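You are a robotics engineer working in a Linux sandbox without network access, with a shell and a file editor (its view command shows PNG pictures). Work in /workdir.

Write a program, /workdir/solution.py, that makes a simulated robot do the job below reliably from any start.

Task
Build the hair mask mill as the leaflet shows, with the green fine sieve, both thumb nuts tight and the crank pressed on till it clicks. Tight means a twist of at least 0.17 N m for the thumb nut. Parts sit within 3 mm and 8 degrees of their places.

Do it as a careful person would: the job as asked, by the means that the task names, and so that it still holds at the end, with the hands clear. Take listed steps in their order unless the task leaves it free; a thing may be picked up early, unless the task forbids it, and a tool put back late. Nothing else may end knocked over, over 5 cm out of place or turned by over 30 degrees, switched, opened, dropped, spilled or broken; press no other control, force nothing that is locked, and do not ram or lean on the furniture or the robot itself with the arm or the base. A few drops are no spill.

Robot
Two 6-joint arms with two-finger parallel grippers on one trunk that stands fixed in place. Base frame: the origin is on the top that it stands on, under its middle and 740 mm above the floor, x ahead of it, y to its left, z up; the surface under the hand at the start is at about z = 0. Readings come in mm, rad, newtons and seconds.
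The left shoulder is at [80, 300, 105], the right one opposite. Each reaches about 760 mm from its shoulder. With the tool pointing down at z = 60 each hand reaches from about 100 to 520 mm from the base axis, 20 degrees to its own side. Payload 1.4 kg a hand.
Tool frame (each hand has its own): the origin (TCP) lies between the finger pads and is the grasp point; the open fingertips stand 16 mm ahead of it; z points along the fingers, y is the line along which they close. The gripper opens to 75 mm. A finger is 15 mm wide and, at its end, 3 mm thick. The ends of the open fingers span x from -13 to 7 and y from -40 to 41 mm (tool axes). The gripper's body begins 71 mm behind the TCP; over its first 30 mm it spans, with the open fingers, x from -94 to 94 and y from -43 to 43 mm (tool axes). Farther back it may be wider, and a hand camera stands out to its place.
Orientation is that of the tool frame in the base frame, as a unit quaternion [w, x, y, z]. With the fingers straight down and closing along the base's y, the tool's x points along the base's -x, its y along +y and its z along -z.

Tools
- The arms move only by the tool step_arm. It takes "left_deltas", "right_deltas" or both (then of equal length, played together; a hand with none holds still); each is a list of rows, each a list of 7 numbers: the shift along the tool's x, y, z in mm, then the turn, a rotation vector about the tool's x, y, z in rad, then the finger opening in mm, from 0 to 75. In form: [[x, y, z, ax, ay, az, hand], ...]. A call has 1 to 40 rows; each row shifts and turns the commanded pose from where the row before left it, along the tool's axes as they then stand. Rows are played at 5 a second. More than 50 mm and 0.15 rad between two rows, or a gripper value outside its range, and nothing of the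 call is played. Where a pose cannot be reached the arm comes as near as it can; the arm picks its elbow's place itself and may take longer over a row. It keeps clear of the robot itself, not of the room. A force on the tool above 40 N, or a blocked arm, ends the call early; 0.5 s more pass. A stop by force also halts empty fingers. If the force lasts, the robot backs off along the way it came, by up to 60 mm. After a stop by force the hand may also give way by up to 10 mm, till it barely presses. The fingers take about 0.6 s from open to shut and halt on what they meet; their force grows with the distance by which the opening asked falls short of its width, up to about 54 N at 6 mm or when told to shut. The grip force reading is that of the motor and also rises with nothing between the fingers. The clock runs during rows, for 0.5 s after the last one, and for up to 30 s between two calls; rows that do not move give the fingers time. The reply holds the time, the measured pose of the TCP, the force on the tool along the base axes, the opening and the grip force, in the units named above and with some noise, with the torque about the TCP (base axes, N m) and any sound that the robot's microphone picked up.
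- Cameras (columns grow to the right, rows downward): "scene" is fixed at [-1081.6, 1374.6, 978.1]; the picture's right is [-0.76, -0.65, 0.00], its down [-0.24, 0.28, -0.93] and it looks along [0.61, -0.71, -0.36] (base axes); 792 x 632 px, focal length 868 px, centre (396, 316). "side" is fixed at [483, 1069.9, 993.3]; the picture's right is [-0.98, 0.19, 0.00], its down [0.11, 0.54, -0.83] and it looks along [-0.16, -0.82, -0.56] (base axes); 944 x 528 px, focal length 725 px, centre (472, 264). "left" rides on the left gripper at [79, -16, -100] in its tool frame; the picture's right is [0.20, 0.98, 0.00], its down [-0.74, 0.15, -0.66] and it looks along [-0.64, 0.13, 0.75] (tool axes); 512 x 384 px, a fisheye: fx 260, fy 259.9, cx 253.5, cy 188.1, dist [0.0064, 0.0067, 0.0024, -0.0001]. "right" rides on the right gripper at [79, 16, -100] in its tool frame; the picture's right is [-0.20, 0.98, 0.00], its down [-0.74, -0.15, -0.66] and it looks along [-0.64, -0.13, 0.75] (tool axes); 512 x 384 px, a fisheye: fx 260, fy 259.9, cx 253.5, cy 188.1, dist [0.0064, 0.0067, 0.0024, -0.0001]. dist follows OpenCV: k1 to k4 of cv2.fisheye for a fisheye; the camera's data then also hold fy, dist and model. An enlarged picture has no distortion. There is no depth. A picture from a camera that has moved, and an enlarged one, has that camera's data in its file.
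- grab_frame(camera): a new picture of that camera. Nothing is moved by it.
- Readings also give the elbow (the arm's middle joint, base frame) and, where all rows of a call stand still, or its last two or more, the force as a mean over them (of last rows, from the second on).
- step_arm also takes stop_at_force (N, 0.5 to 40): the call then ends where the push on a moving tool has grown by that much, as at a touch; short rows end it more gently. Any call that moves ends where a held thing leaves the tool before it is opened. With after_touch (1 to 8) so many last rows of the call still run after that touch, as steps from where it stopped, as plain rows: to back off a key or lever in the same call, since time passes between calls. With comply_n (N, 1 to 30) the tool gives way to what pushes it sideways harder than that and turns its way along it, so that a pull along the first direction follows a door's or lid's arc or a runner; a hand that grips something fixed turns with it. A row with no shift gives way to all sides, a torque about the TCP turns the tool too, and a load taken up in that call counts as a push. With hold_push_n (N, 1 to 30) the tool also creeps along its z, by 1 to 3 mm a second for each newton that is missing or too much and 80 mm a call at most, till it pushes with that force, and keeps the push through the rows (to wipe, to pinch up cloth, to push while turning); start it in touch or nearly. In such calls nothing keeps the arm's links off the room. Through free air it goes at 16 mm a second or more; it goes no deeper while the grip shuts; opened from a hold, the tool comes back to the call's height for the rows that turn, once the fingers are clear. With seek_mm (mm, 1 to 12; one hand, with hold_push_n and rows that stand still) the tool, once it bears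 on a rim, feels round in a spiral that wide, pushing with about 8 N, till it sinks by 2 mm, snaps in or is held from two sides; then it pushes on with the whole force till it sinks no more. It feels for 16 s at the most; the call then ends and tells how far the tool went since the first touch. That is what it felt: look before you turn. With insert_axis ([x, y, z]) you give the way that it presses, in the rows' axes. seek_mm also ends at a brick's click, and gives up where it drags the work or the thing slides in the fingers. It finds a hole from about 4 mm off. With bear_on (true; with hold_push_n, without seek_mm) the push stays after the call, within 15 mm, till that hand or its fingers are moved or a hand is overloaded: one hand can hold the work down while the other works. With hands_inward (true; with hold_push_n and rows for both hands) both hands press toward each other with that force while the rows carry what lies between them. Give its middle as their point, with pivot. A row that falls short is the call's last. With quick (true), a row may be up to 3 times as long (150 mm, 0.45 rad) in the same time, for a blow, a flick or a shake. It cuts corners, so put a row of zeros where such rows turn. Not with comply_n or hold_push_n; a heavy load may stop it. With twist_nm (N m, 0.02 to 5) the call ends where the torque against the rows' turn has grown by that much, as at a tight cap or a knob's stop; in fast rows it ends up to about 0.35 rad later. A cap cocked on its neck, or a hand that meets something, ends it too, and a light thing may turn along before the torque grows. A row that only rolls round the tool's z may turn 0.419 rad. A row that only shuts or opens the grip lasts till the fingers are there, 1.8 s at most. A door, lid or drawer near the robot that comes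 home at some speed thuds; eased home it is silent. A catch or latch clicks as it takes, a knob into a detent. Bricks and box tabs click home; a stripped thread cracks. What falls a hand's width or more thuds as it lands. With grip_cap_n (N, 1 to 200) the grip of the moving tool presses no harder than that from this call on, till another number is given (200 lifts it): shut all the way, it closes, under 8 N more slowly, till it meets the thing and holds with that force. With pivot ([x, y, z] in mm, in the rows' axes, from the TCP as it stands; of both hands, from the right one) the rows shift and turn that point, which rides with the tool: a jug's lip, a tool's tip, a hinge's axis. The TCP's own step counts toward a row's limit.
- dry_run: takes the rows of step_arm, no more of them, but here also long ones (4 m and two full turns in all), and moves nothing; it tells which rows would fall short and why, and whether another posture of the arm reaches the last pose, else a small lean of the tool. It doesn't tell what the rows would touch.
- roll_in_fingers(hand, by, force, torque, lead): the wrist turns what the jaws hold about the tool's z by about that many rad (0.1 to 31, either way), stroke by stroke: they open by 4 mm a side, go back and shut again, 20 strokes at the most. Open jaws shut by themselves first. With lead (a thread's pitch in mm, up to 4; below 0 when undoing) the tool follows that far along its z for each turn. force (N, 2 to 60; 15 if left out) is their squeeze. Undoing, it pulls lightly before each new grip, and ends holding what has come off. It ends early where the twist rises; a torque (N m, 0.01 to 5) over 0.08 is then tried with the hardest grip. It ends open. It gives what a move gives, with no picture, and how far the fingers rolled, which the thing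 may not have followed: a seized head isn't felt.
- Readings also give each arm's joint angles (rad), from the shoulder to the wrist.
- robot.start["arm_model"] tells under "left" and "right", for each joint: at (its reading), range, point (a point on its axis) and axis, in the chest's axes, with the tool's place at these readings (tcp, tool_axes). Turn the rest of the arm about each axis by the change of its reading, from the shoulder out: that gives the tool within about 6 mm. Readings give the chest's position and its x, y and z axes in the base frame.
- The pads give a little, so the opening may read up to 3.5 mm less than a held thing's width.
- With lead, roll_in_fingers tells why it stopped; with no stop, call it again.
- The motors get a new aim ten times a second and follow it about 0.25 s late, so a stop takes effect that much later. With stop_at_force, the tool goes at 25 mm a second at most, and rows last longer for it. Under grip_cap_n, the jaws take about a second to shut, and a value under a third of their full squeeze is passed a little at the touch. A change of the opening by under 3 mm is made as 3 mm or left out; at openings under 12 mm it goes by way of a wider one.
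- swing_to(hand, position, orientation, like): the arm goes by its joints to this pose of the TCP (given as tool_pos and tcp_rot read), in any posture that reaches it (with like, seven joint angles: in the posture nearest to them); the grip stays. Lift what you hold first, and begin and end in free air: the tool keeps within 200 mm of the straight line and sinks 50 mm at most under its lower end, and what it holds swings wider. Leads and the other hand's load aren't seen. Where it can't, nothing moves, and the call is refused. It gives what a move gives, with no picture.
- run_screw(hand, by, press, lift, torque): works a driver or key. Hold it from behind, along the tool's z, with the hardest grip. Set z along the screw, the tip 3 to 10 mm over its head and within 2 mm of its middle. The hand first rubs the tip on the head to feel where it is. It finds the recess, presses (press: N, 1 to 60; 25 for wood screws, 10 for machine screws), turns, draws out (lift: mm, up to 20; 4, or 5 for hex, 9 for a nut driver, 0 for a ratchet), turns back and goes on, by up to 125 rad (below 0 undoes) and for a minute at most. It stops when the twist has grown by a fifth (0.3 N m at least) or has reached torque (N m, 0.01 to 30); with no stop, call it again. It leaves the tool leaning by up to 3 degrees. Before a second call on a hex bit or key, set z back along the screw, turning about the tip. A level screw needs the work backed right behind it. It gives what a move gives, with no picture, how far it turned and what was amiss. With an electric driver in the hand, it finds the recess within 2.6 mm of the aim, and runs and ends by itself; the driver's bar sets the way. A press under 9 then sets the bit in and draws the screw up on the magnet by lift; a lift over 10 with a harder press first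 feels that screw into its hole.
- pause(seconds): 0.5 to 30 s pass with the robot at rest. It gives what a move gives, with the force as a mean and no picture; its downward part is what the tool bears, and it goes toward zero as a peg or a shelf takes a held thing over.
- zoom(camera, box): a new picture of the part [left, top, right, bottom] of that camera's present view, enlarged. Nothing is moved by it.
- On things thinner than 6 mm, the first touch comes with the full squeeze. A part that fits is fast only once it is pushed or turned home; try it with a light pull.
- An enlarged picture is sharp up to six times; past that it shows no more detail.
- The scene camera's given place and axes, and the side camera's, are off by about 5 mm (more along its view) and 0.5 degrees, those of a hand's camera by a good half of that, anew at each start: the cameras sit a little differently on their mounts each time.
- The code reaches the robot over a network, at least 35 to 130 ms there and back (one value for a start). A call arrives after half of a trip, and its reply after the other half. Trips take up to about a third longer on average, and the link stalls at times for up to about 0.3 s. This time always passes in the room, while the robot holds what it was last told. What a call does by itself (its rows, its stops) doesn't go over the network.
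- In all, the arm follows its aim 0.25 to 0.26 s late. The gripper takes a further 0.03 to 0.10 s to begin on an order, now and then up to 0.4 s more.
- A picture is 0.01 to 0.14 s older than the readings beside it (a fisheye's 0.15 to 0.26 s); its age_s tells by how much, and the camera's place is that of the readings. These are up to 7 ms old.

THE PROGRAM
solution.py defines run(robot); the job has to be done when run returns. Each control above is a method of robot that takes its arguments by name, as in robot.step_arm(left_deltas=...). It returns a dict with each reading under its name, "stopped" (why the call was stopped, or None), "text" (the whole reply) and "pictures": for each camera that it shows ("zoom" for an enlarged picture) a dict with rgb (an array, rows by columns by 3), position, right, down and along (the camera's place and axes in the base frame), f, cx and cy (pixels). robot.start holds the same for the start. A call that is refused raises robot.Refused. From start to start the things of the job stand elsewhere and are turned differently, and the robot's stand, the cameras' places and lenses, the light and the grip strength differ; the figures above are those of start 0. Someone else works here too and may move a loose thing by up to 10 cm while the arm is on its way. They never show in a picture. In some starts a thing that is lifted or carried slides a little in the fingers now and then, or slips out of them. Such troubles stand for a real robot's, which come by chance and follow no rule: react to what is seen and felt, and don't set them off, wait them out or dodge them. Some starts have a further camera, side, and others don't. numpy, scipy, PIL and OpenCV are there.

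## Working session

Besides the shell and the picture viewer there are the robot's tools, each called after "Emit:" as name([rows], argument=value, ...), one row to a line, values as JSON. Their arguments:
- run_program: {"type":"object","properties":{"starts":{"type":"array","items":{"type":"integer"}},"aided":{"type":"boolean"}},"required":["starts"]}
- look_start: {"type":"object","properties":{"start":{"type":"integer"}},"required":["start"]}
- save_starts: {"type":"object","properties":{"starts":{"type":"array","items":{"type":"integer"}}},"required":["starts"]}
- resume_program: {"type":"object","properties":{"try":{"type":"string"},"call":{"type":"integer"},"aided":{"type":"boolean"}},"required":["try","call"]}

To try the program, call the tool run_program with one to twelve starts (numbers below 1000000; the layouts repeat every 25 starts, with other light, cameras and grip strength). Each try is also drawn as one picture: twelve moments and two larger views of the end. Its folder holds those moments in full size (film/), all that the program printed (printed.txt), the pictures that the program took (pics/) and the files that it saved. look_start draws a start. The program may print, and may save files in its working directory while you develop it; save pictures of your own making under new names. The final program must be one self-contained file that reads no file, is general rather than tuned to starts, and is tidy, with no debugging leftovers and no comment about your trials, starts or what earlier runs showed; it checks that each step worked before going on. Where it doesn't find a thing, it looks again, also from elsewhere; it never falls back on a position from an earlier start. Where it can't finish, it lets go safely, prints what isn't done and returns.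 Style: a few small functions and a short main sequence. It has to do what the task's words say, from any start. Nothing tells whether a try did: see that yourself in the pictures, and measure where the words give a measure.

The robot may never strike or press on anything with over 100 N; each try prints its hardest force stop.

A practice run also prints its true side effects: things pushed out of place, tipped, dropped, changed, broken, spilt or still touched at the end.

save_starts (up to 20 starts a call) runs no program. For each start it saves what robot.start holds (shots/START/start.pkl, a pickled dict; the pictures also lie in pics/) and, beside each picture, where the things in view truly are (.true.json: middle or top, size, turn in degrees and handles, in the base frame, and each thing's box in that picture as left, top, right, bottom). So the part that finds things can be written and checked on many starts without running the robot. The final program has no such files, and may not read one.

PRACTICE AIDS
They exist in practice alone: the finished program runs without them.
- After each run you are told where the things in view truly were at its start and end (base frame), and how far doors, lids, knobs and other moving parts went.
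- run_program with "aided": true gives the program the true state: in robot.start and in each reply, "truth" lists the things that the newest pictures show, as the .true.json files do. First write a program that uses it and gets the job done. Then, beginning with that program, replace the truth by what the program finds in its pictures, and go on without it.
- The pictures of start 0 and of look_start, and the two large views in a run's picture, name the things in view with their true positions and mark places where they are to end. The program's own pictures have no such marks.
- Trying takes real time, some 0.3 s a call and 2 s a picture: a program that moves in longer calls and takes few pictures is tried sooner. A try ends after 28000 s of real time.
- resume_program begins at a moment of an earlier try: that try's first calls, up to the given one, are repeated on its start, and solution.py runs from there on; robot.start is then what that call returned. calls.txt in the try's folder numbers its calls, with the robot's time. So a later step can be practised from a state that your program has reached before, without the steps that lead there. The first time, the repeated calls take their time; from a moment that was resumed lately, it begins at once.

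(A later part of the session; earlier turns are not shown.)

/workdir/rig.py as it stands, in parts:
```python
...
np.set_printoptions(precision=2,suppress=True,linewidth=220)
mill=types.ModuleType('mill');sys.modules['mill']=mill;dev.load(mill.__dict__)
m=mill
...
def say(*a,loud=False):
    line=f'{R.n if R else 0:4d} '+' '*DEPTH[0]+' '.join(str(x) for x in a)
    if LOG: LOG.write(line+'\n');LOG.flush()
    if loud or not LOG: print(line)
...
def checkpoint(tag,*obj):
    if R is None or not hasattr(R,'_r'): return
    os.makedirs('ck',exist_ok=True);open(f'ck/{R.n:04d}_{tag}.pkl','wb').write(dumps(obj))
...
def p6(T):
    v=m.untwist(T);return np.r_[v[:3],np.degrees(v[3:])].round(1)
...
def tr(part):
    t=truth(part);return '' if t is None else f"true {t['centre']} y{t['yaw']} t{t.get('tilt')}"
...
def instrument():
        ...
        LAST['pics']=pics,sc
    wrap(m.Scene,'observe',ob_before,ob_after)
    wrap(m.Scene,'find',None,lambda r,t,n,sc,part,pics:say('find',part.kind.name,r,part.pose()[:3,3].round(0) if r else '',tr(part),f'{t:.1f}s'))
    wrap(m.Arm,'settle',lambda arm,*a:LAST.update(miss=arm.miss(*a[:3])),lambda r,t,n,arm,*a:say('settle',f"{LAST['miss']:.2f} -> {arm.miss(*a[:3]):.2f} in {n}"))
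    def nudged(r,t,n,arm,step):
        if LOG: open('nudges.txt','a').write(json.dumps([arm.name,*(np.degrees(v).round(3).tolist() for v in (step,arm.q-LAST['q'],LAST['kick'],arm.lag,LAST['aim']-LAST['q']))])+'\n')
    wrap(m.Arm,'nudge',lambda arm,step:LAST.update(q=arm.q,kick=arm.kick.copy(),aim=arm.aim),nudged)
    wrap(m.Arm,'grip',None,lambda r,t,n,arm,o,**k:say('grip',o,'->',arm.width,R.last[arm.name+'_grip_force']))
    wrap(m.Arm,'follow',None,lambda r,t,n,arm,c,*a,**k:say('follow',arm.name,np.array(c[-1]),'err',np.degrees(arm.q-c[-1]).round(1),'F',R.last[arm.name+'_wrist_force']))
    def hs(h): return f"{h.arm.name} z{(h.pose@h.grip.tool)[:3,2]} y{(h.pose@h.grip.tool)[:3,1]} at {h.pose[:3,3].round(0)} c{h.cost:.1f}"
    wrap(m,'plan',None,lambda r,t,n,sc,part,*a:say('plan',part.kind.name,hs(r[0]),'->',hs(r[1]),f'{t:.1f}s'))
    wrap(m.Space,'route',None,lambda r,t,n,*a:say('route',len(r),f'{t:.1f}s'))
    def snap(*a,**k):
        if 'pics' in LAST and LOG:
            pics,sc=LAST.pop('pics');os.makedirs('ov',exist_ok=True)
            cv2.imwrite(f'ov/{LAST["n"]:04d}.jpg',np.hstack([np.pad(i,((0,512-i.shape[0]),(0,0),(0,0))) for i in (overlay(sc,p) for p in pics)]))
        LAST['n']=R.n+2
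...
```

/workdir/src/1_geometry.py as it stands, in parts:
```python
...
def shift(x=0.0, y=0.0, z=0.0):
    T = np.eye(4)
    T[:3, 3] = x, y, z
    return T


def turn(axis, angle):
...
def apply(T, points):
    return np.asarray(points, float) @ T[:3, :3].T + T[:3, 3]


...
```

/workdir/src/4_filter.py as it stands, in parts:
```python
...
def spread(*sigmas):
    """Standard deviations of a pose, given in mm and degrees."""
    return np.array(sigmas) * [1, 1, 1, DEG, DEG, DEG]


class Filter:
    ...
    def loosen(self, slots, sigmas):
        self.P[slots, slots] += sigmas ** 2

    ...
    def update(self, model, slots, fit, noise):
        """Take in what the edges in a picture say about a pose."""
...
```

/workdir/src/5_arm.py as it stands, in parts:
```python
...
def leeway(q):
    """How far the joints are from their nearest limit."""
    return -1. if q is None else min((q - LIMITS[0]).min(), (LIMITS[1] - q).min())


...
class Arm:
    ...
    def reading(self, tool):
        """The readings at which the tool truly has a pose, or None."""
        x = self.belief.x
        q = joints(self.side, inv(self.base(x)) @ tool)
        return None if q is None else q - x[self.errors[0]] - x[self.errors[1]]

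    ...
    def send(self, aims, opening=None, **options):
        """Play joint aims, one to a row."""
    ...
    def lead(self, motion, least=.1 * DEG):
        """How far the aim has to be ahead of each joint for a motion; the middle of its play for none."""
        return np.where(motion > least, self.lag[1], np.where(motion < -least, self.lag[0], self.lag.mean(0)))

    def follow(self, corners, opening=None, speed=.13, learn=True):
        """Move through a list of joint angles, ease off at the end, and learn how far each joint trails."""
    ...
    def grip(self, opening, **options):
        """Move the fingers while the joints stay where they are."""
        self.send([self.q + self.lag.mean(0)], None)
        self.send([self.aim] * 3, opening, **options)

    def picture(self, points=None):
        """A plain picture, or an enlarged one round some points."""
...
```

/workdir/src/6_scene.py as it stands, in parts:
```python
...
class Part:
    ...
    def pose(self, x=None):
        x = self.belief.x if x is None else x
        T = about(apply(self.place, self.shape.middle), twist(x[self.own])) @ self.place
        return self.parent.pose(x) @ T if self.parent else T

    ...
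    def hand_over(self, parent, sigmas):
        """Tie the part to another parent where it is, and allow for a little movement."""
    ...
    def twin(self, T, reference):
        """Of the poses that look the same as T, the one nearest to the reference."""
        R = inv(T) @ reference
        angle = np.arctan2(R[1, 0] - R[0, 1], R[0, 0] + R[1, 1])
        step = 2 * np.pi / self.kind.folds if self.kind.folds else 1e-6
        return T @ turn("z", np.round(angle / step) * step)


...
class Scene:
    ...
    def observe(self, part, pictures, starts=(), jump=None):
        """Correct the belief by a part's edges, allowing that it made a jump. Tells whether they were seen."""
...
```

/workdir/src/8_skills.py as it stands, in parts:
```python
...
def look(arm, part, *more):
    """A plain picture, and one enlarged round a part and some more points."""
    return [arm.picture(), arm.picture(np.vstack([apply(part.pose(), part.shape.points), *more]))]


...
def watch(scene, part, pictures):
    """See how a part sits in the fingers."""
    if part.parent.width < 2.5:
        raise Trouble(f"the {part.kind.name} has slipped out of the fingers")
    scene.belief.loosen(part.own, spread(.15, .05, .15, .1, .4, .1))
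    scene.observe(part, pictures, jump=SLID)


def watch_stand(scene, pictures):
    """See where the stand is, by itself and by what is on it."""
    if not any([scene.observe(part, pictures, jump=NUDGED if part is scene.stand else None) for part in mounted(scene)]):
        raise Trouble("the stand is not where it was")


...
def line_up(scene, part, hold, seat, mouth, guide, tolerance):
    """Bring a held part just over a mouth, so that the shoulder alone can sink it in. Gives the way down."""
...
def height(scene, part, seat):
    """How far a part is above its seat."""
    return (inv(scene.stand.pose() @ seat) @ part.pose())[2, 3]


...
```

View /workdir/pics/a.png

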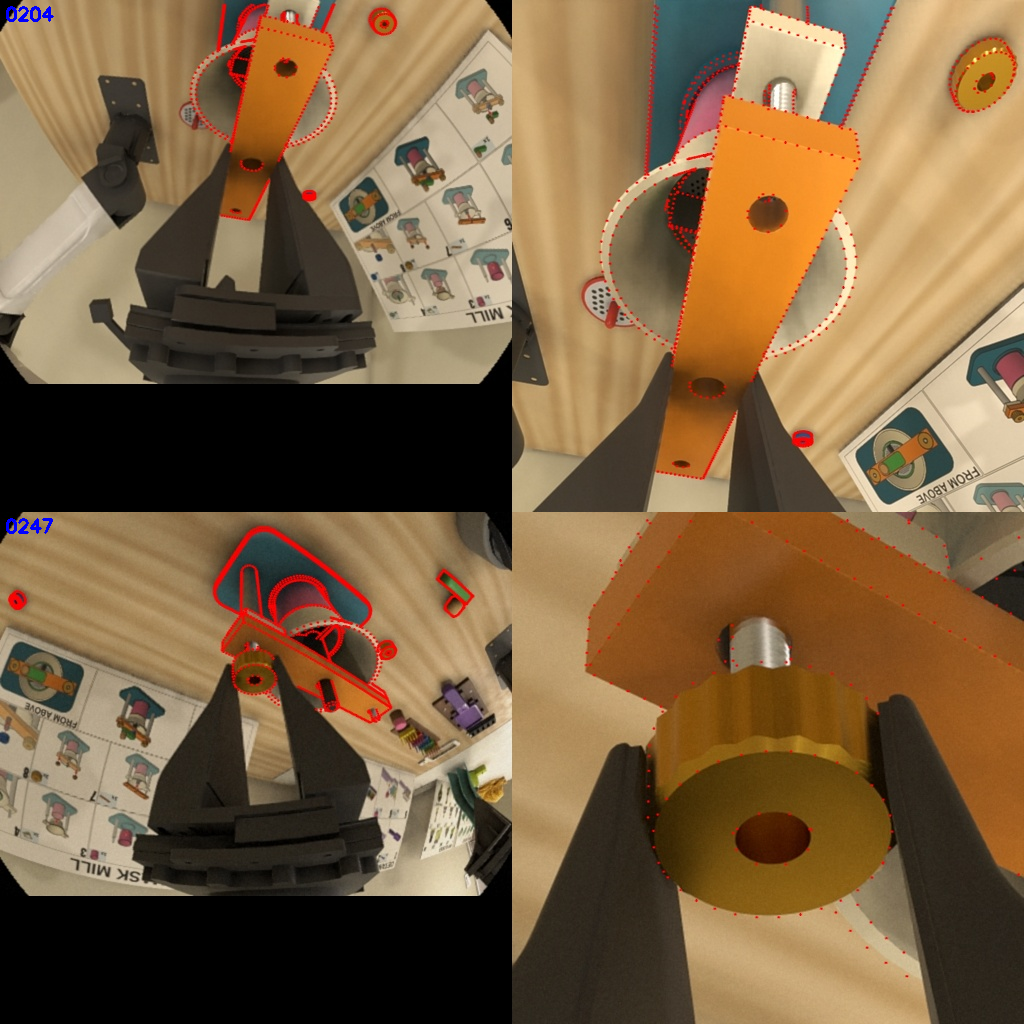

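```bash
cd /workdir && cat > exp.py <<'EOF'
import rig
from rig import m,say
import numpy as np
from mill import *
def tt(scene,part,tag=''):
    R=rig.R;arm=A[0]
    ts={t['name']:t for t in R.truth}
    say('   T',tag,rig.tr(part),'| stand',rig.tr(scene.stand),'| F',R.last[arm.name+'_wrist_force'],R.last[arm.name+'_torque'],'lag6',np.degrees(arm.aim-arm.q).round(1),'w',arm.width,'t',R.t)
A=[]
def span(arm,pose,held):
    ok=[a for a in np.arange(-200,201,5)*DEG if leeway(arm.reading(pose@turn('z',a)@held))>3*DEG]
    return min(ok),max(ok)
def main(scene,part,hold,seat,mouth,guide,tol):
    arm=hold.arm;A.append(arm);stand=scene.stand
    q,down=line_up(scene,part,hold,seat,mouth,guide,tol)
    tt(scene,part,'lined')
    arm.follow([arm.q+down*(height(scene,part,seat)-mouth+5)],speed=.02,learn=False)
    pics=look(arm,part);watch(scene,part,pics);watch_stand(scene,pics);height(scene,part,seat);tt(scene,part,'down')
    held=inv(part.pose())@arm.pose()
    def axis(z):
        T=stand.pose()@shift(z=z)@seat
        return part.twin(T,part.pose())
    z=height(scene,part,seat)
    P0=axis(z-1);lo,hi=span(arm,P0,held);say('span',np.degrees([lo,hi]))
    arm.follow([arm.reading(P0@shift(z=a/6.28)@turn('z',a)@held) for a in np.linspace(0,lo,12)[1:]],learn=False)
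    pics=look(arm,part);watch(scene,part,pics);watch_stand(scene,pics);height(scene,part,seat);tt(scene,part,'first')
    arm.grip(32)
    part.hand_over(stand,spread(.5,.5,.5,1,1,1))
    for k in range(4):
        pics=look(arm,part);watch_stand(scene,pics);scene.belief.loosen(part.own,spread(.3,.3,.7,1,1,1));scene.observe(part,pics,jump=SLID);z=height(scene,part,seat);tt(scene,part,'open')
        P0=stand.pose()@shift(z=z)@seat;P0=part.twin(P0,arm.pose()@inv(hold.grip.tool));held=hold.grip.tool
        lo,hi=span(arm,P0,held);say('span',np.degrees([lo,hi]))
        arm.follow([arm.reading(P0@turn('z',a)@held) for a in np.linspace(0,hi,16)[1:]],learn=False)
        pics=look(arm,part);watch_stand(scene,pics);scene.observe(part,pics);tt(scene,part,'back')
        say('tool miss',rig.p6(inv(part.twin(stand.pose()@shift(z=z)@seat,arm.pose()@inv(held))@held)@arm.pose()))
        arm.grip(0,grip_cap_n=20)
        arm.picture();tt(scene,part,'shut')
        arm.follow([arm.reading(P0@shift(z=(a-hi)/6.28)@turn('z',a)@held) for a in np.linspace(hi,lo,16)[1:]],learn=False)
        arm.picture();tt(scene,part,'turned')
        arm.grip(32)
EOF
sed -i 's/^mill=types.ModuleType/mill=types.ModuleType/' rig.py
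echo '{"from":[["018_start22",240,"start_nut"]],"keep":0}' > cfg.json
```

```text
(no output)
```

Emit:
resume_program(try="018_start22", call=240, aided=true)

```text
start 22: the program ran to its end; ended at 421 s after 32 calls; force stops 0; side effects: none; picture: runs/019_start22/film.png
truly, at the start (base frame, mm): catch cup middle [215.0, -436.0, 29.0], turned 176.0 degrees; mill hopper middle [291.0, -298.0, 23.0], turned -15.0 degrees; fine sieve middle [55.0, -477.0, 13.0], turned 107.0 degrees; mill paddle middle [80.0, -174.0, 36.0], turned 162.0 degrees; bridge bar middle [338.0, 66.0, 5.0], turned 147.0 degrees; spacer ring middle [382.0, -408.0, 5.0], turned -160.0 degrees; thumb nut middle [327.0, -61.0, 7.0], turned 177.0 degrees; thumb nut middle [216.0, 41.0, 7.0], turned -21.0 degrees; crank middle [105.0, 43.0, 10.0], turned 103.0 degrees; red comb row middle [311.0, 297.0, 21.0], turned -90.0 degrees; yellow comb row middle [311.0, 261.0, 21.0], turned -90.0 degrees; blue comb row middle [311.0, 333.0, 21.0], turned -90.0 degrees; leaflet middle [533.0, -222.0, 133.0], turned -90.0 degrees; leaflet middle [533.0, 368.0, 133.0], turned -90.0 degrees; green comb row middle [311.0, 369.0, 21.0], turned -90.0 degrees; thumb screw middle [296.0, 198.0, 16.0], turned -90.0 degrees
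truly, at the end (base frame, mm): catch cup middle [195.0, -142.0, 43.0], turned -16.0 degrees; mill hopper middle [195.0, -142.0, 97.0], turned 144.0 degrees; fine sieve middle [196.0, -141.0, 90.0], turned -21.0 degrees; mill paddle middle [195.0, -137.0, 116.0], turned -160.0 degrees; bridge bar middle [195.0, -140.0, 125.0], turned 144.0 degrees; spacer ring middle [382.0, -408.0, 5.0], turned -160.0 degrees; thumb nut middle [244.0, -176.0, 142.0], turned 30.0 degrees; thumb nut middle [216.0, 41.0, 7.0], turned -21.0 degrees; crank middle [105.0, 43.0, 10.0], turned 103.0 degrees; mill stand middle [195.0, -141.0, 70.0], turned -36.0 degrees; coarse sieve middle [166.0, -252.0, 13.0], turned -90.0 degrees; brush back middle [191.0, 312.0, 16.0], turned -90.0 degrees; red comb row middle [311.0, 297.0, 21.0], turned -90.0 degrees; blue comb row middle [311.0, 333.0, 21.0], turned -90.0 degrees; yellow comb row middle [311.0, 261.0, 21.0], turned -90.0 degrees; green comb row middle [311.0, 369.0, 21.0], turned -90.0 degrees
 272 END the stand is not where it was
 272 calls 272 pics 16 t 420 wall 138 cpu 6
```

```bash
cd /workdir && grep -v "obs \(cup\|hopper\|fine\|paddle\|bridge\)" runs/019_start22/log.txt | cut -c1-240
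```

```text
   0 resumed ['stopped', 'text', 't', 'left_tool_pos', 'left_tcp_rot', 'left_wrist_force', 'left_torque', 'left_gripper_width', 'left_grip_force', 'left_joint angles', 'left_elbow', 'right_tool_pos', 'right_tcp_rot', 'right_wrist_force', 'r
 242 obs thumb nut True [0.66] move [-0. -0. -0.] [-0. -0. -0.] 0.1s
 242 obs stand True [0.55] move [0.  0.4 0.1] [0.1 0.  0. ] 0.1s
 246 settle 0.74 -> 0.45 in 4
 248 obs thumb nut True [0.64] move [-0.  0. -0.] [-0. -0. -0.] 0.0s
 248 obs stand True [0.53] move [-0.7 -0.2  0. ] [ 0.  -0.1 -0. ] 0.2s
 248    T lined true [229.0, -162.0, 152.0] y139.0 t1 | stand true [231.0, -102.0, 70.0] y-90.0 t0 | F [0.1, 1.0, -0.3] [-0.04, 0.01, -0.02] lag6 [-0.1 -0.  -0.3 -0.  -0.1  0. ] w 21.8 t 375.1
 249 follow right [ 0.68 -0.11  1.79  1.37 -0.02 -0.08] err [ 0.  -0.1 -0.1  0.1 -0.2  0. ] F [-1.9, -0.5, 0.8]
 251 obs thumb nut True [0.56, 0.71] move [-0.  -0.  -0.2] [ 0.6 -3.1 -0. ] 0.2s
 251 obs stand True [0.54] move [-0.3 -0.   0. ] [ 0. -0.  0.] 0.2s
 251    T down true [231.0, -162.0, 143.0] y139.0 t0 | stand true [231.0, -102.0, 70.0] y-90.0 t0 | F [-1.9, -0.5, 0.8] [0.08, 0.02, -0.04] lag6 [-0.1  0.8 -0.2 -0.1  0.2 -0.1] w 21.8 t 377.2
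 251 span [-100.   80.]
 252 follow right [ 0.57 -0.18  1.85  1.48 -0.15  1.55] err [-0.1  0.1 -0.3  0.2 -0.2 -0.5] F [2.6, 4.5, 3.1]
 254 obs thumb nut True [0.69] move [0.  0.1 0. ] [-0.  -0.1 -0.1] 0.0s
 254 obs stand True [0.51] move [-0.5  0.4  0.7] [-0.  -0.1 -0. ] 0.1s
 254    T first true [231.0, -162.0, 143.0] y40.0 t0 | stand true [231.0, -102.0, 70.0] y-90.0 t0 | F [2.6, 4.5, 3.1] [0.03, -0.09, 0.14] lag6 [-0.3 -0.9  0.9  0.7 -0.6  1.2] w 21.8 t 383.3
 256 grip 32 -> 31.8 0.2
 258 obs stand True [0.51] move [ 0.3 -0.  -0.2] [0.  0.1 0. ] 0.2s
 258 obs thumb nut True [0.7] move [-0.   0.  -0.2] [-0.1 -0.   0. ] 0.0s
 258 obs thumb nut True [0.7] move [-0.   0.  -0.1] [-0.1  0.   0. ] 0.0s
 258    T open true [231.0, -162.0, 143.0] y40.0 t0 | stand true [231.0, -102.0, 70.0] y-90.0 t0 | F [-0.4, -0.1, -1.3] [0.03, -0.02, -0.01] lag6 [-0.  -0.1 -0.3  0.1 -0.2 -0.1] w 31.8 t 386.1
 258 span [-200.  180.]
 259 follow right [ 0.73 -0.17  1.84  1.48  0.14 -1.44] err [-0.2  0.2 -0.2 -0.3 -0.2  0. ] F [-1.7, -2.0, -2.7]
 261 obs stand True [0.56] move [ 0. -0. -0.] [-0. -0.  0.] 0.1s
 261 obs thumb nut True [0.66] move [-0.  -0.3 -0.1] [-0.1  0.   0.4] 0.0s
 261 obs thumb nut True [0.66] move [ 0. -0.  0.] [-0.   0.   0.3] 0.0s
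 261    T back true [231.0, -162.0, 143.0] y40.0 t0 | stand true [231.0, -102.0, 70.0] y-90.0 t0 | F [-1.7, -2.0, -2.7] [-0.03, -0.13, -0.08] lag6 [ 0.4  0.5 -1.   1.1  0.8 -0.9] w 31.8 t 393.4
 261 tool miss [ 1.8 -2.5  0.4  0.   0.1 -0. ]
 263 grip 0 -> 22.1 16.5
 264    T shut true [231.0, -162.0, 143.0] y40.0 t0 | stand true [231.0, -102.0, 70.0] y-90.0 t0 | F [-0.7, 0.3, 0.3] [-0.07, -0.02, -0.09] lag6 [ 0.2 -0.1 -0.3 -0.3  0.  -0.1] w 22.1 t 396.9
 267 follow right [ 0.73 -0.17  1.84  1.42  0.12 -1.09] err [-1.  -0.9  0.6 -0.4 -5.  -1.4] F [3.2, -2.1, -0.7]
 268    T turned true [243.0, -175.0, 144.0] y30.0 t1 | stand true [195.0, -140.0, 71.0] y-36.0 t1 | F [3.2, -2.1, -0.7] [-0.17, 0.25, 0.08] lag6 [ 0.6  0.1  0.  -0.4  4.2  2.1] w 21.9 t 418.3
 270 grip 32 -> 32.0 0.1
 272 obs stand False [0.12, 0.13] move [0. 0. 0.] [0. 0. 0.] 1.2s
 272 obs thumb nut False [0.14] move [0. 0. 0.] [0. 0. 0.] 0.0s
 272 END the stand is not where it was
 272 calls 272 pics 16 t 420 wall 138 cpu 6
```

```bash
cd /workdir && cat > exp.py <<'EOF'
import rig
from rig import m,say
import numpy as np
def tt(scene,part,tag=''):
    R=rig.R;arm=A[0]
    say('   T',tag,rig.tr(part),'| stand',rig.tr(scene.stand),'| F',R.last[arm.name+'_wrist_force'],R.last[arm.name+'_torque'],'lag6',np.degrees(arm.aim-arm.q).round(1),'w',arm.width,'t',R.t)
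A=[]
def span(arm,pose,held):
    ends=[]
    for s in (-1,1):
        a=0
        while leeway(arm.reading(pose@turn('z',a+s*5*DEG)@held))>3*DEG: a+=s*5*DEG
        ends.append(a)
    return ends
def main(scene,part,hold,seat,mouth,guide,tol):
    globals().update({k:v for k,v in m.__dict__.items() if not k.startswith('__') and k!='main'})
    arm=hold.arm;A.append(arm);stand=scene.stand
    q,down=line_up(scene,part,hold,seat,mouth,guide,tol)
    tt(scene,part,'lined')
    arm.follow([arm.q+down*(height(scene,part,seat)-mouth+7)],speed=.02,learn=False)
    pics=look(arm,part);watch(scene,part,pics);watch_stand(scene,pics);height(scene,part,seat);tt(scene,part,'down')
    held=inv(part.pose())@arm.pose()
    def axis(z):
        T=stand.pose()@shift(z=z)@seat
        return part.twin(T,part.pose())
    z=height(scene,part,seat)
    P0=axis(z-1);lo,hi=span(arm,P0,held);say('span',np.degrees([lo,hi]))
    arm.follow([arm.reading(P0@shift(z=a/6.28)@turn('z',a)@held) for a in np.linspace(0,lo,12)[1:]],learn=False)
    pics=look(arm,part);watch(scene,part,pics);watch_stand(scene,pics);height(scene,part,seat);tt(scene,part,'first')
    arm.grip(32)
    part.hand_over(stand,spread(.5,.5,.5,1,1,1))
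    rig.checkpoint('strokes',scene,part,hold,seat)
    for k in range(6):
        pics=look(arm,part);watch_stand(scene,pics);scene.belief.loosen(part.own,spread(.3,.3,.7,1,1,1));scene.observe(part,pics,jump=SLID);z=height(scene,part,seat);tt(scene,part,'open')
        P0=stand.pose()@shift(z=z)@seat;P0=part.twin(P0,arm.pose()@inv(hold.grip.tool));held=hold.grip.tool
        lo,hi=span(arm,P0,held);say('span',np.degrees([lo,hi]))
        arm.follow([arm.reading(P0@turn('z',a)@held) for a in np.linspace(0,hi,16)[1:]],learn=False)
        pics=look(arm,part);watch_stand(scene,pics);scene.observe(part,pics);tt(scene,part,'back')
        say('tool miss',rig.p6(inv(part.twin(stand.pose()@shift(z=z)@seat,arm.pose()@inv(held))@held)@arm.pose()))
        arm.grip(0,grip_cap_n=20)
        arm.picture();tt(scene,part,'shut')
        arm.follow([arm.reading(P0@shift(z=(a-hi)/6.28)@turn('z',a)@held) for a in np.linspace(hi,lo,16)[1:]],learn=False)
        arm.picture();tt(scene,part,'turned')
        arm.grip(32)
EOF
```

```text
(no output)
```

Emit:
resume_program(try="018_start22", call=240, aided=true)

```text
start 22: the program ran to its end; ended at 502 s after 87 calls; force stops 0; side effects: none; picture: runs/020_start22/film.png
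truly, at the start (base frame, mm): catch cup middle [215.0, -436.0, 29.0], turned 176.0 degrees; mill hopper middle [291.0, -298.0, 23.0], turned -15.0 degrees; fine sieve middle [55.0, -477.0, 13.0], turned 107.0 degrees; mill paddle middle [80.0, -174.0, 36.0], turned 162.0 degrees; bridge bar middle [338.0, 66.0, 5.0], turned 147.0 degrees; spacer ring middle [382.0, -408.0, 5.0], turned -160.0 degrees; thumb nut middle [327.0, -61.0, 7.0], turned 177.0 degrees; thumb nut middle [216.0, 41.0, 7.0], turned -21.0 degrees; crank middle [105.0, 43.0, 10.0], turned 103.0 degrees; red comb row middle [311.0, 297.0, 21.0], turned -90.0 degrees; yellow comb row middle [311.0, 261.0, 21.0], turned -90.0 degrees; blue comb row middle [311.0, 333.0, 21.0], turned -90.0 degrees; leaflet middle [533.0, -222.0, 133.0], turned -90.0 degrees; leaflet middle [533.0, 368.0, 133.0], turned -90.0 degrees; green comb row middle [311.0, 369.0, 21.0], turned -90.0 degrees; thumb screw middle [296.0, 198.0, 16.0], turned -90.0 degrees
truly, at the end (base frame, mm): catch cup middle [231.0, -102.0, 43.0], turned -72.0 degrees; mill hopper middle [230.0, -102.0, 97.0], turned 90.0 degrees; fine sieve middle [230.0, -103.0, 90.0], turned -75.0 degrees; mill paddle middle [233.0, -100.0, 116.0], turned 146.0 degrees; bridge bar middle [231.0, -103.0, 125.0], turned 90.0 degrees; spacer ring middle [382.0, -408.0, 5.0], turned -160.0 degrees; thumb nut middle [231.0, -162.0, 140.0], turned 81.0 degrees; thumb nut middle [216.0, 41.0, 7.0], turned -21.0 degrees; crank middle [105.0, 43.0, 10.0], turned 103.0 degrees; mill stand middle [231.0, -102.0, 70.0], turned -90.0 degrees; coarse sieve middle [166.0, -252.0, 13.0], turned -90.0 degrees; brush back middle [191.0, 312.0, 16.0], turned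 -90.0 degrees; red comb row middle [311.0, 297.0, 21.0], turned -90.0 degrees; blue comb row middle [311.0, 333.0, 21.0], turned -90.0 degrees; yellow comb row middle [311.0, 261.0, 21.0], turned -90.0 degrees; green comb row middle [311.0, 369.0, 21.0], turned -90.0 degrees
 327 calls 327 pics 44 t 502 wall 343 cpu 14
```

```bash
cd /workdir && grep -v "obs \(cup\|hopper\|fine\|paddle\|bridge\|stand\|thumb\)" runs/020_start22/log.txt | cut -c1-240
```

```text
   0 resumed ['stopped', 'text', 't', 'left_tool_pos', 'left_tcp_rot', 'left_wrist_force', 'left_torque', 'left_gripper_width', 'left_grip_force', 'left_joint angles', 'left_elbow', 'right_tool_pos', 'right_tcp_rot', 'right_wrist_force', 'r
 245 settle 0.71 -> 0.43 in 3
 247    T lined true [229.0, -162.0, 151.0] y139.0 t1 | stand true [231.0, -102.0, 70.0] y-90.0 t0 | F [-1.8, 0.3, -0.5] [-0.02, -0.01, 0.01] lag6 [-0.  -0.  -0.3 -0.  -0.1 -0.1] w 21.8 t 373.9
 247 rel thumb nut [-0.7  0.2 14.  -0.1  0.6  0. ] true [229.0, -162.0, 151.0] y139.0 t1
 248 follow right [ 0.68 -0.1   1.79  1.37 -0.02 -0.09] err [ 0.1 -0.5 -0.2  0.2 -0.2 -0. ] F [-4.9, -2.0, 0.4]
 250 rel thumb nut [ 0.7 -0.2  6.1  0.1  0.1 -0. ] true [231.0, -162.0, 143.0] y139.0 t0
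 250    T down true [231.0, -162.0, 143.0] y139.0 t0 | stand true [231.0, -102.0, 70.0] y-90.0 t0 | F [-4.9, -2.0, 0.4] [0.07, -0.19, 0.01] lag6 [-0.2  1.2 -0.1 -0.2  0.1 -0.1] w 21.8 t 376.2
 250 rel thumb nut [ 0.7 -0.2  6.1  0.1  0.1 -0. ] true [231.0, -162.0, 143.0] y139.0 t0
 250 span [-95.  85.]
 251 follow right [ 0.57 -0.17  1.85  1.47 -0.15  1.46] err [-0.1  0.1 -0.3  0.2 -0.2 -0.5] F [3.5, 3.2, 3.3]
 253 rel thumb nut [ 0.5  0.7  6.   0.1 -0.3 -0. ] true [231.0, -162.0, 143.0] y46.0 t0
 253    T first true [231.0, -162.0, 143.0] y46.0 t0 | stand true [231.0, -102.0, 70.0] y-90.0 t0 | F [3.5, 3.2, 3.3] [0.19, -0.11, 0.13] lag6 [-0.4 -0.8  0.9  0.7 -0.6  1.2] w 21.8 t 382.0
 255 grip 32 -> 31.8 0.0
 257 rel thumb nut [ 0.2  0.7  6.3  0.1 -0.1  0. ] true [231.0, -162.0, 143.0] y46.0 t0
 257    T open true [231.0, -162.0, 143.0] y46.0 t0 | stand true [231.0, -102.0, 70.0] y-90.0 t0 | F [-2.8, -0.2, -3.1] [0.02, -0.05, 0.0] lag6 [-0.1 -0.1 -0.2  0.  -0.2 -0.2] w 31.8 t 384.8
 257 span [  0. 175.]
 258 follow right [ 0.73 -0.17  1.83  1.48  0.14 -1.44] err [-0.1 -0.1 -0.2  0.2  0.   0.2] F [-0.2, -1.2, -4.0]
 260    T back true [231.0, -162.0, 143.0] y46.0 t0 | stand true [231.0, -102.0, 70.0] y-90.0 t0 | F [-0.2, -1.2, -4.0] [0.04, -0.12, -0.11] lag6 [ 0.4 -0.7 -0.9  0.7  0.6 -1.1] w 31.8 t 392.1
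 260 tool miss [ 1.  -0.4 -0.8 -0.1 -0.1  0. ]
 262 grip 0 -> 21.9 16.8
 263    T shut true [231.0, -162.0, 143.0] y46.0 t0 | stand true [231.0, -102.0, 70.0] y-90.0 t0 | F [-1.3, -0.7, 0.1] [0.04, -0.02, 0.0] lag6 [ 0.  -0.  -0.3  0.2  0.1 -0. ] w 21.9 t 396.0
 264 follow right [ 0.63 -0.17  1.84  1.49 -0.21  1.5 ] err [ 0.  -0.2  0.1 -0.2 -0.2 -0.2] F [2.7, 3.0, 1.4]
 265    T turned true [231.0, -162.0, 142.0] y-126.0 t0 | stand true [231.0, -102.0, 70.0] y-90.0 t0 | F [2.7, 3.0, 1.4] [-0.04, 0.03, 0.11] lag6 [-0.4 -0.6  0.5  1.1 -0.6  0.9] w 21.8 t 402.2
 267 grip 32 -> 31.8 0.0
 269 rel thumb nut [ 0.1  0.6  5.9 -0.1  0.  -0. ] true [231.0, -162.0, 142.0] y-126.0 t0
 269    T open true [231.0, -162.0, 142.0] y-126.0 t0 | stand true [231.0, -102.0, 70.0] y-90.0 t0 | F [-1.1, 0.5, -1.1] [0.03, -0.03, -0.03] lag6 [-0.1  0.  -0.3  0.2 -0.2 -0.1] w 31.8 t 404.4
 269 span [  0. 175.]
 270 follow right [ 0.73 -0.17  1.84  1.48  0.14 -1.45] err [-0.2  0.1  0.   0.2 -0.1  0. ] F [-0.6, -2.5, -1.0]
 272    T back true [231.0, -162.0, 142.0] y-126.0 t0 | stand true [231.0, -102.0, 70.0] y-90.0 t0 | F [-0.6, -2.5, -1.0] [-0.01, -0.13, -0.11] lag6 [ 0.5  0.6 -0.3  0.7  0.7 -0.8] w 31.8 t 411.4
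 272 tool miss [ 1.7 -0.2  0.7 -0.3  0.1  0.1]
 274 grip 0 -> 21.9 17.2
 275    T shut true [231.0, -162.0, 142.0] y-127.0 t0 | stand true [231.0, -102.0, 70.0] y-90.0 t0 | F [-0.3, -0.1, 0.3] [-0.03, -0.05, 0.0] lag6 [ 0.1  0.  -0.3  0.2  0.1  0. ] w 21.9 t 415.5
 276 follow right [ 0.63 -0.17  1.84  1.48 -0.21  1.49] err [-0.2 -0.2  0.3 -0.4  0.3 -0.2] F [2.8, 2.6, 1.9]
 277    T turned true [231.0, -162.0, 142.0] y58.0 t0 | stand true [231.0, -102.0, 70.0] y-90.0 t0 | F [2.8, 2.6, 1.9] [0.1, 0.03, 0.13] lag6 [-0.2 -0.6  0.2  1.3 -1.1  0.9] w 21.9 t 421.9
 279 grip 32 -> 32.0 0.1
 281 rel thumb nut [ 0.2  0.5  5.4 -0.2  0.  -0. ] true [231.0, -162.0, 142.0] y58.0 t0
 281    T open true [231.0, -162.0, 142.0] y58.0 t0 | stand true [231.0, -102.0, 70.0] y-90.0 t0 | F [-1.0, 0.8, -0.8] [0.03, -0.06, -0.06] lag6 [-0.1  0.  -0.3  0.2 -0.2 -0.1] w 32.0 t 423.9
 281 span [  0. 175.]
 282 follow right [ 0.73 -0.17  1.84  1.48  0.14 -1.46] err [-0.1  0.  -0.  -0.1  0.1  0.1] F [-1.5, -1.4, -3.2]
 284    T back true [231.0, -162.0, 142.0] y58.0 t0 | stand true [231.0, -102.0, 70.0] y-90.0 t0 | F [-1.5, -1.4, -3.2] [-0.01, -0.12, -0.05] lag6 [ 0.4  0.7 -1.1  0.9  0.6 -0.9] w 32.0 t 430.9
 284 tool miss [ 1.  -0.6  0.3 -0.1 -0.   0. ]
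 286 grip 0 -> 22.1 16.9
 287    T shut true [231.0, -162.0, 142.0] y58.0 t0 | stand true [231.0, -102.0, 70.0] y-90.0 t0 | F [0.4, 0.0, -0.3] [-0.05, 0.03, -0.02] lag6 [ 0.1 -0.  -0.2  0.1 -0.  -0.1] w 22.1 t 435.2
 288 follow right [ 0.63 -0.17  1.84  1.48 -0.21  1.48] err [-0.1 -0.4  0.3 -0.4 -0.  -0.5] F [2.2, 2.9, 0.8]
 289    T turned true [231.0, -162.0, 141.0] y-116.0 t0 | stand true [231.0, -102.0, 70.0] y-90.0 t0 | F [2.2, 2.9, 0.8] [-0.03, 0.05, 0.1] lag6 [-0.3 -0.4  0.3  1.2 -0.7  1.2] w 22.1 t 441.5
 291 grip 32 -> 32.1 0.1
 293 rel thumb nut [ 0.2  0.5  4.9 -0.1  0.1 -0. ] true [231.0, -162.0, 141.0] y-117.0 t0
 293    T open true [231.0, -162.0, 141.0] y-117.0 t0 | stand true [231.0, -102.0, 70.0] y-90.0 t0 | F [-0.6, 1.0, -2.5] [0.07, -0.06, -0.01] lag6 [-0.  -0.1 -0.3  0.2 -0.2 -0. ] w 32.1 t 443.6
 293 span [  0. 175.]
 294 follow right [ 0.73 -0.17  1.84  1.48  0.14 -1.47] err [-0.1  0.  -0.2  0.4 -0.   0.3] F [-3.3, -3.9, -4.7]
 296    T back true [231.0, -162.0, 141.0] y-117.0 t0 | stand true [231.0, -102.0, 70.0] y-90.0 t0 | F [-3.3, -3.9, -4.7] [-0.01, -0.13, -0.12] lag6 [ 0.4  0.7 -1.   0.5  0.7 -1.1] w 32.1 t 450.7
 296 tool miss [ 1.3  1.  -0.4 -0.4  0.1  0.1]
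 298 grip 0 -> 22.1 16.6
 299    T shut true [231.0, -162.0, 141.0] y-117.0 t0 | stand true [231.0, -102.0, 70.0] y-90.0 t0 | F [1.2, 1.2, -0.2] [-0.02, 0.08, 0.01] lag6 [-0.   0.  -0.3  0.4  0.  -0.1] w 22.1 t 454.1
 300 follow right [ 0.63 -0.17  1.85  1.47 -0.21  1.47] err [ 0.1 -0.4  0.3 -0.3 -0.1 -0.2] F [1.5, 3.2, 2.1]
 301    T turned true [231.0, -162.0, 141.0] y70.0 t0 | stand true [231.0, -102.0, 70.0] y-90.0 t0 | F [1.5, 3.2, 2.1] [0.04, 0.04, 0.09] lag6 [-0.5 -0.3  0.3  1.2 -0.6  0.9] w 22.1 t 460.4
 303 grip 32 -> 32.1 0.1
 305 rel thumb nut [ 0.2  0.4  4.4 -0.2 -0.  -0. ] true [231.0, -162.0, 141.0] y70.0 t0
 305    T open true [231.0, -162.0, 141.0] y70.0 t0 | stand true [231.0, -102.0, 70.0] y-90.0 t0 | F [-0.2, 0.9, -2.4] [0.03, -0.06, -0.05] lag6 [-0.1 -0.  -0.3  0.2 -0.2 -0.1] w 32.1 t 462.5
 305 span [  0. 175.]
 306 follow right [ 0.73 -0.17  1.84  1.48  0.14 -1.48] err [-0.1 -0.  -0.3  0.1  0.   0.3] F [-1.5, -3.3, -3.2]
 308    T back true [231.0, -162.0, 141.0] y70.0 t0 | stand true [231.0, -102.0, 70.0] y-90.0 t0 | F [-1.5, -3.3, -3.2] [-0.02, -0.12, -0.07] lag6 [ 0.3  0.7 -0.9  0.7  0.6 -1.2] w 32.1 t 469.6
 308 tool miss [ 0.4 -0.4 -0.5 -0.1 -0.   0. ]
 310 grip 0 -> 22.1 16.6
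 311    T shut true [231.0, -162.0, 141.0] y70.0 t0 | stand true [231.0, -102.0, 70.0] y-90.0 t0 | F [-1.1, -1.1, -0.3] [0.0, 0.07, 0.0] lag6 [-0.1 -0.  -0.2 -0.   0.  -0.1] w 22.1 t 473.7
 312 follow right [ 0.63 -0.17  1.85  1.47 -0.21  1.46] err [ 0.1 -0.4  0.2 -0.2 -0.2 -0.5] F [1.1, 3.3, -0.2]
 313    T turned true [231.0, -162.0, 140.0] y-102.0 t0 | stand true [231.0, -102.0, 70.0] y-90.0 t0 | F [1.1, 3.3, -0.2] [-0.07, -0.05, 0.11] lag6 [-0.5 -0.4  0.4  1.1 -0.6  1.2] w 21.9 t 479.9
 315 grip 32 -> 32.0 0.0
 317 rel thumb nut [ 0.1  0.3  3.9 -0.2  0.  -0. ] true [231.0, -162.0, 140.0] y-102.0 t0
 317    T open true [231.0, -162.0, 140.0] y-102.0 t0 | stand true [231.0, -102.0, 70.0] y-90.0 t0 | F [-0.4, -0.2, -1.2] [0.04, -0.05, -0.07] lag6 [-0.2 -0.1 -0.2  0.2 -0.1 -0.1] w 32.0 t 482.1
 317 span [ -5. 175.]
 318 follow right [ 0.73 -0.17  1.85  1.48  0.14 -1.49] err [-0.1 -0.1 -0.   0.4  0.   0. ] F [-0.9, -2.6, -1.5]
 320    T back true [231.0, -162.0, 140.0] y-102.0 t0 | stand true [231.0, -102.0, 70.0] y-90.0 t0 | F [-0.9, -2.6, -1.5] [-0.01, -0.09, -0.06] lag6 [ 0.4  0.8 -0.3  0.5  0.6 -0.8] w 32.0 t 489.1
 320 tool miss [ 1.   1.7  0.  -0.4  0.   0.1]
 322 grip 0 -> 21.9 16.7
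 323    T shut true [231.0, -162.0, 140.0] y-102.0 t0 | stand true [231.0, -102.0, 70.0] y-90.0 t0 | F [1.4, 0.1, 0.9] [-0.03, 0.08, 0.02] lag6 [-0.  -0.1 -0.3  0.5 -0.  -0.1] w 21.9 t 493.4
 324 follow right [ 0.62 -0.17  1.85  1.48 -0.21  1.54] err [-0.1 -0.2  0.2 -0.2  0.  -0.4] F [1.3, 2.3, 1.7]
 325    T turned true [231.0, -162.0, 140.0] y81.0 t0 | stand true [231.0, -102.0, 70.0] y-90.0 t0 | F [1.3, 2.3, 1.7] [0.0, 0.02, 0.12] lag6 [-0.3  0.1  0.4  1.  -0.8  1.1] w 21.9 t 499.8
 327 grip 32 -> 32.0 0.0
 327 calls 327 pics 44 t 502 wall 343 cpu 14
```

```bash
cd /workdir
cat > exp.py <<'EOF'
import rig
from rig import m,say
import numpy as np
def tt(scene,part,tag=''):
    R=rig.R;arm=A[0]
    say('   T',tag,rig.tr(part),'| stand',rig.tr(scene.stand),'| F',R.last[arm.name+'_wrist_force'],R.last[arm.name+'_torque'],'lag',np.degrees(arm.aim-arm.q).round(1),'q6 %.1f'%np.degrees(arm.q[5]),'w',arm.width,'t',R.t)
A=[]
def span(arm,pose,held):
    ends=[]
    for s in (-1,1):
        a=0
        while leeway(arm.reading(pose@turn('z',a+s*5*DEG)@held))>3*DEG: a+=s*5*DEG
        ends.append(a)
    return ends
def aims(arm,path):
    path=np.array([arm.q,*path]);heading=np.zeros(6);out=[]
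    for k in range(1,len(path)):
        ahead=path[min(k+1,len(path)-1)]-path[k-1]
        heading=np.where(abs(ahead)>.1*DEG,ahead,heading);out.append(path[k]+arm.lead(heading))
    return out
def main(scene,part,hold,seat):
    globals().update({k:v for k,v in m.__dict__.items() if not k.startswith('__') and k not in('main','span','aims')})
    arm=hold.arm;A.append(arm);stand=scene.stand;held=hold.grip.tool
    for k in range(16):
        pics=[arm.picture(apply(part.pose(),part.shape.points*[2,2,1]))]
        scene.belief.loosen(part.own,spread(.1,.1,.5,.3,.3,1));scene.observe(part,pics);z=height(scene,part,seat);tt(scene,part,'open')
        P0=stand.pose()@shift(z=z)@seat;P0=part.twin(P0,arm.pose()@inv(hold.grip.tool))
        lo,hi=span(arm,P0,held)
        arm.send(aims(arm,[arm.reading(P0@turn('z',a)@held) for a in np.linspace(0,hi,int(hi/.125)+2)[1:]]))
        say('tool miss',rig.p6(inv(part.twin(stand.pose()@shift(z=z)@seat,arm.pose()@inv(held))@held)@arm.pose()))
        if z<1.2: rig.checkpoint('near',scene,part,hold,seat)
        arm.send([arm.q+arm.lag.mean(0)]*2,0,grip_cap_n=20)
        try:
            arm.send(aims(arm,[arm.reading(P0@shift(z=(a-hi)/6.28)@turn('z',a)@held) for a in np.linspace(hi,lo,int((hi-lo)/.125)+2)[1:]]),twist_nm=.1)
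        except Trouble as e:
            say(e);arm.picture();tt(scene,part,'stopped');break
        tt(scene,part,'turned')
        arm.send([arm.q+arm.lag.mean(0)]*2,32)
    rig.checkpoint('seated',scene,part,hold,seat)
EOF
ls runs/020_start22/ck; echo '{"from":[["020_start22",255,"strokes"]],"keep":0,"overlay":0}' > cfg.json
```

```text
0255_strokes.pkl
```

Emit:
resume_program(try="020_start22", call=255, aided=true)

```text
start 22: the program ran to its end; ended at 591 s after 71 calls; force stops 0; side effects: mill nut0 is still touched; picture: runs/021_start22/film.png
truly, at the start (base frame, mm): catch cup middle [215.0, -436.0, 29.0], turned 176.0 degrees; mill hopper middle [291.0, -298.0, 23.0], turned -15.0 degrees; fine sieve middle [55.0, -477.0, 13.0], turned 107.0 degrees; mill paddle middle [80.0, -174.0, 36.0], turned 162.0 degrees; bridge bar middle [338.0, 66.0, 5.0], turned 147.0 degrees; spacer ring middle [382.0, -408.0, 5.0], turned -160.0 degrees; thumb nut middle [327.0, -61.0, 7.0], turned 177.0 degrees; thumb nut middle [216.0, 41.0, 7.0], turned -21.0 degrees; crank middle [105.0, 43.0, 10.0], turned 103.0 degrees; red comb row middle [311.0, 297.0, 21.0], turned -90.0 degrees; yellow comb row middle [311.0, 261.0, 21.0], turned -90.0 degrees; blue comb row middle [311.0, 333.0, 21.0], turned -90.0 degrees; leaflet middle [533.0, -222.0, 133.0], turned -90.0 degrees; leaflet middle [533.0, 368.0, 133.0], turned -90.0 degrees; green comb row middle [311.0, 369.0, 21.0], turned -90.0 degrees; thumb screw middle [296.0, 198.0, 16.0], turned -90.0 degrees
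truly, at the end (base frame, mm): catch cup middle [232.0, -103.0, 43.0], turned -71.0 degrees; mill hopper middle [232.0, -103.0, 97.0], turned 91.0 degrees; fine sieve middle [231.0, -103.0, 90.0], turned -74.0 degrees; mill paddle middle [234.0, -101.0, 116.0], turned 147.0 degrees; bridge bar middle [233.0, -104.0, 125.0], turned 91.0 degrees; spacer ring middle [382.0, -408.0, 5.0], turned -160.0 degrees; thumb nut middle [233.0, -163.0, 137.0], turned 102.0 degrees; thumb nut middle [216.0, 41.0, 7.0], turned -21.0 degrees; crank middle [105.0, 43.0, 10.0], turned 103.0 degrees; mill stand middle [232.0, -103.0, 70.0], turned -89.0 degrees; coarse sieve middle [166.0, -252.0, 13.0], turned -90.0 degrees; brush back middle [191.0, 312.0, 16.0], turned -90.0 degrees; red comb row middle [311.0, 297.0, 21.0], turned -90.0 degrees; blue comb row middle [311.0, 333.0, 21.0], turned -90.0 degrees; yellow comb row middle [311.0, 261.0, 21.0], turned -90.0 degrees; green comb row middle [311.0, 369.0, 21.0], turned -90.0 degrees
 326 calls 326 pics 15 t 590 wall 483 cpu 1
```

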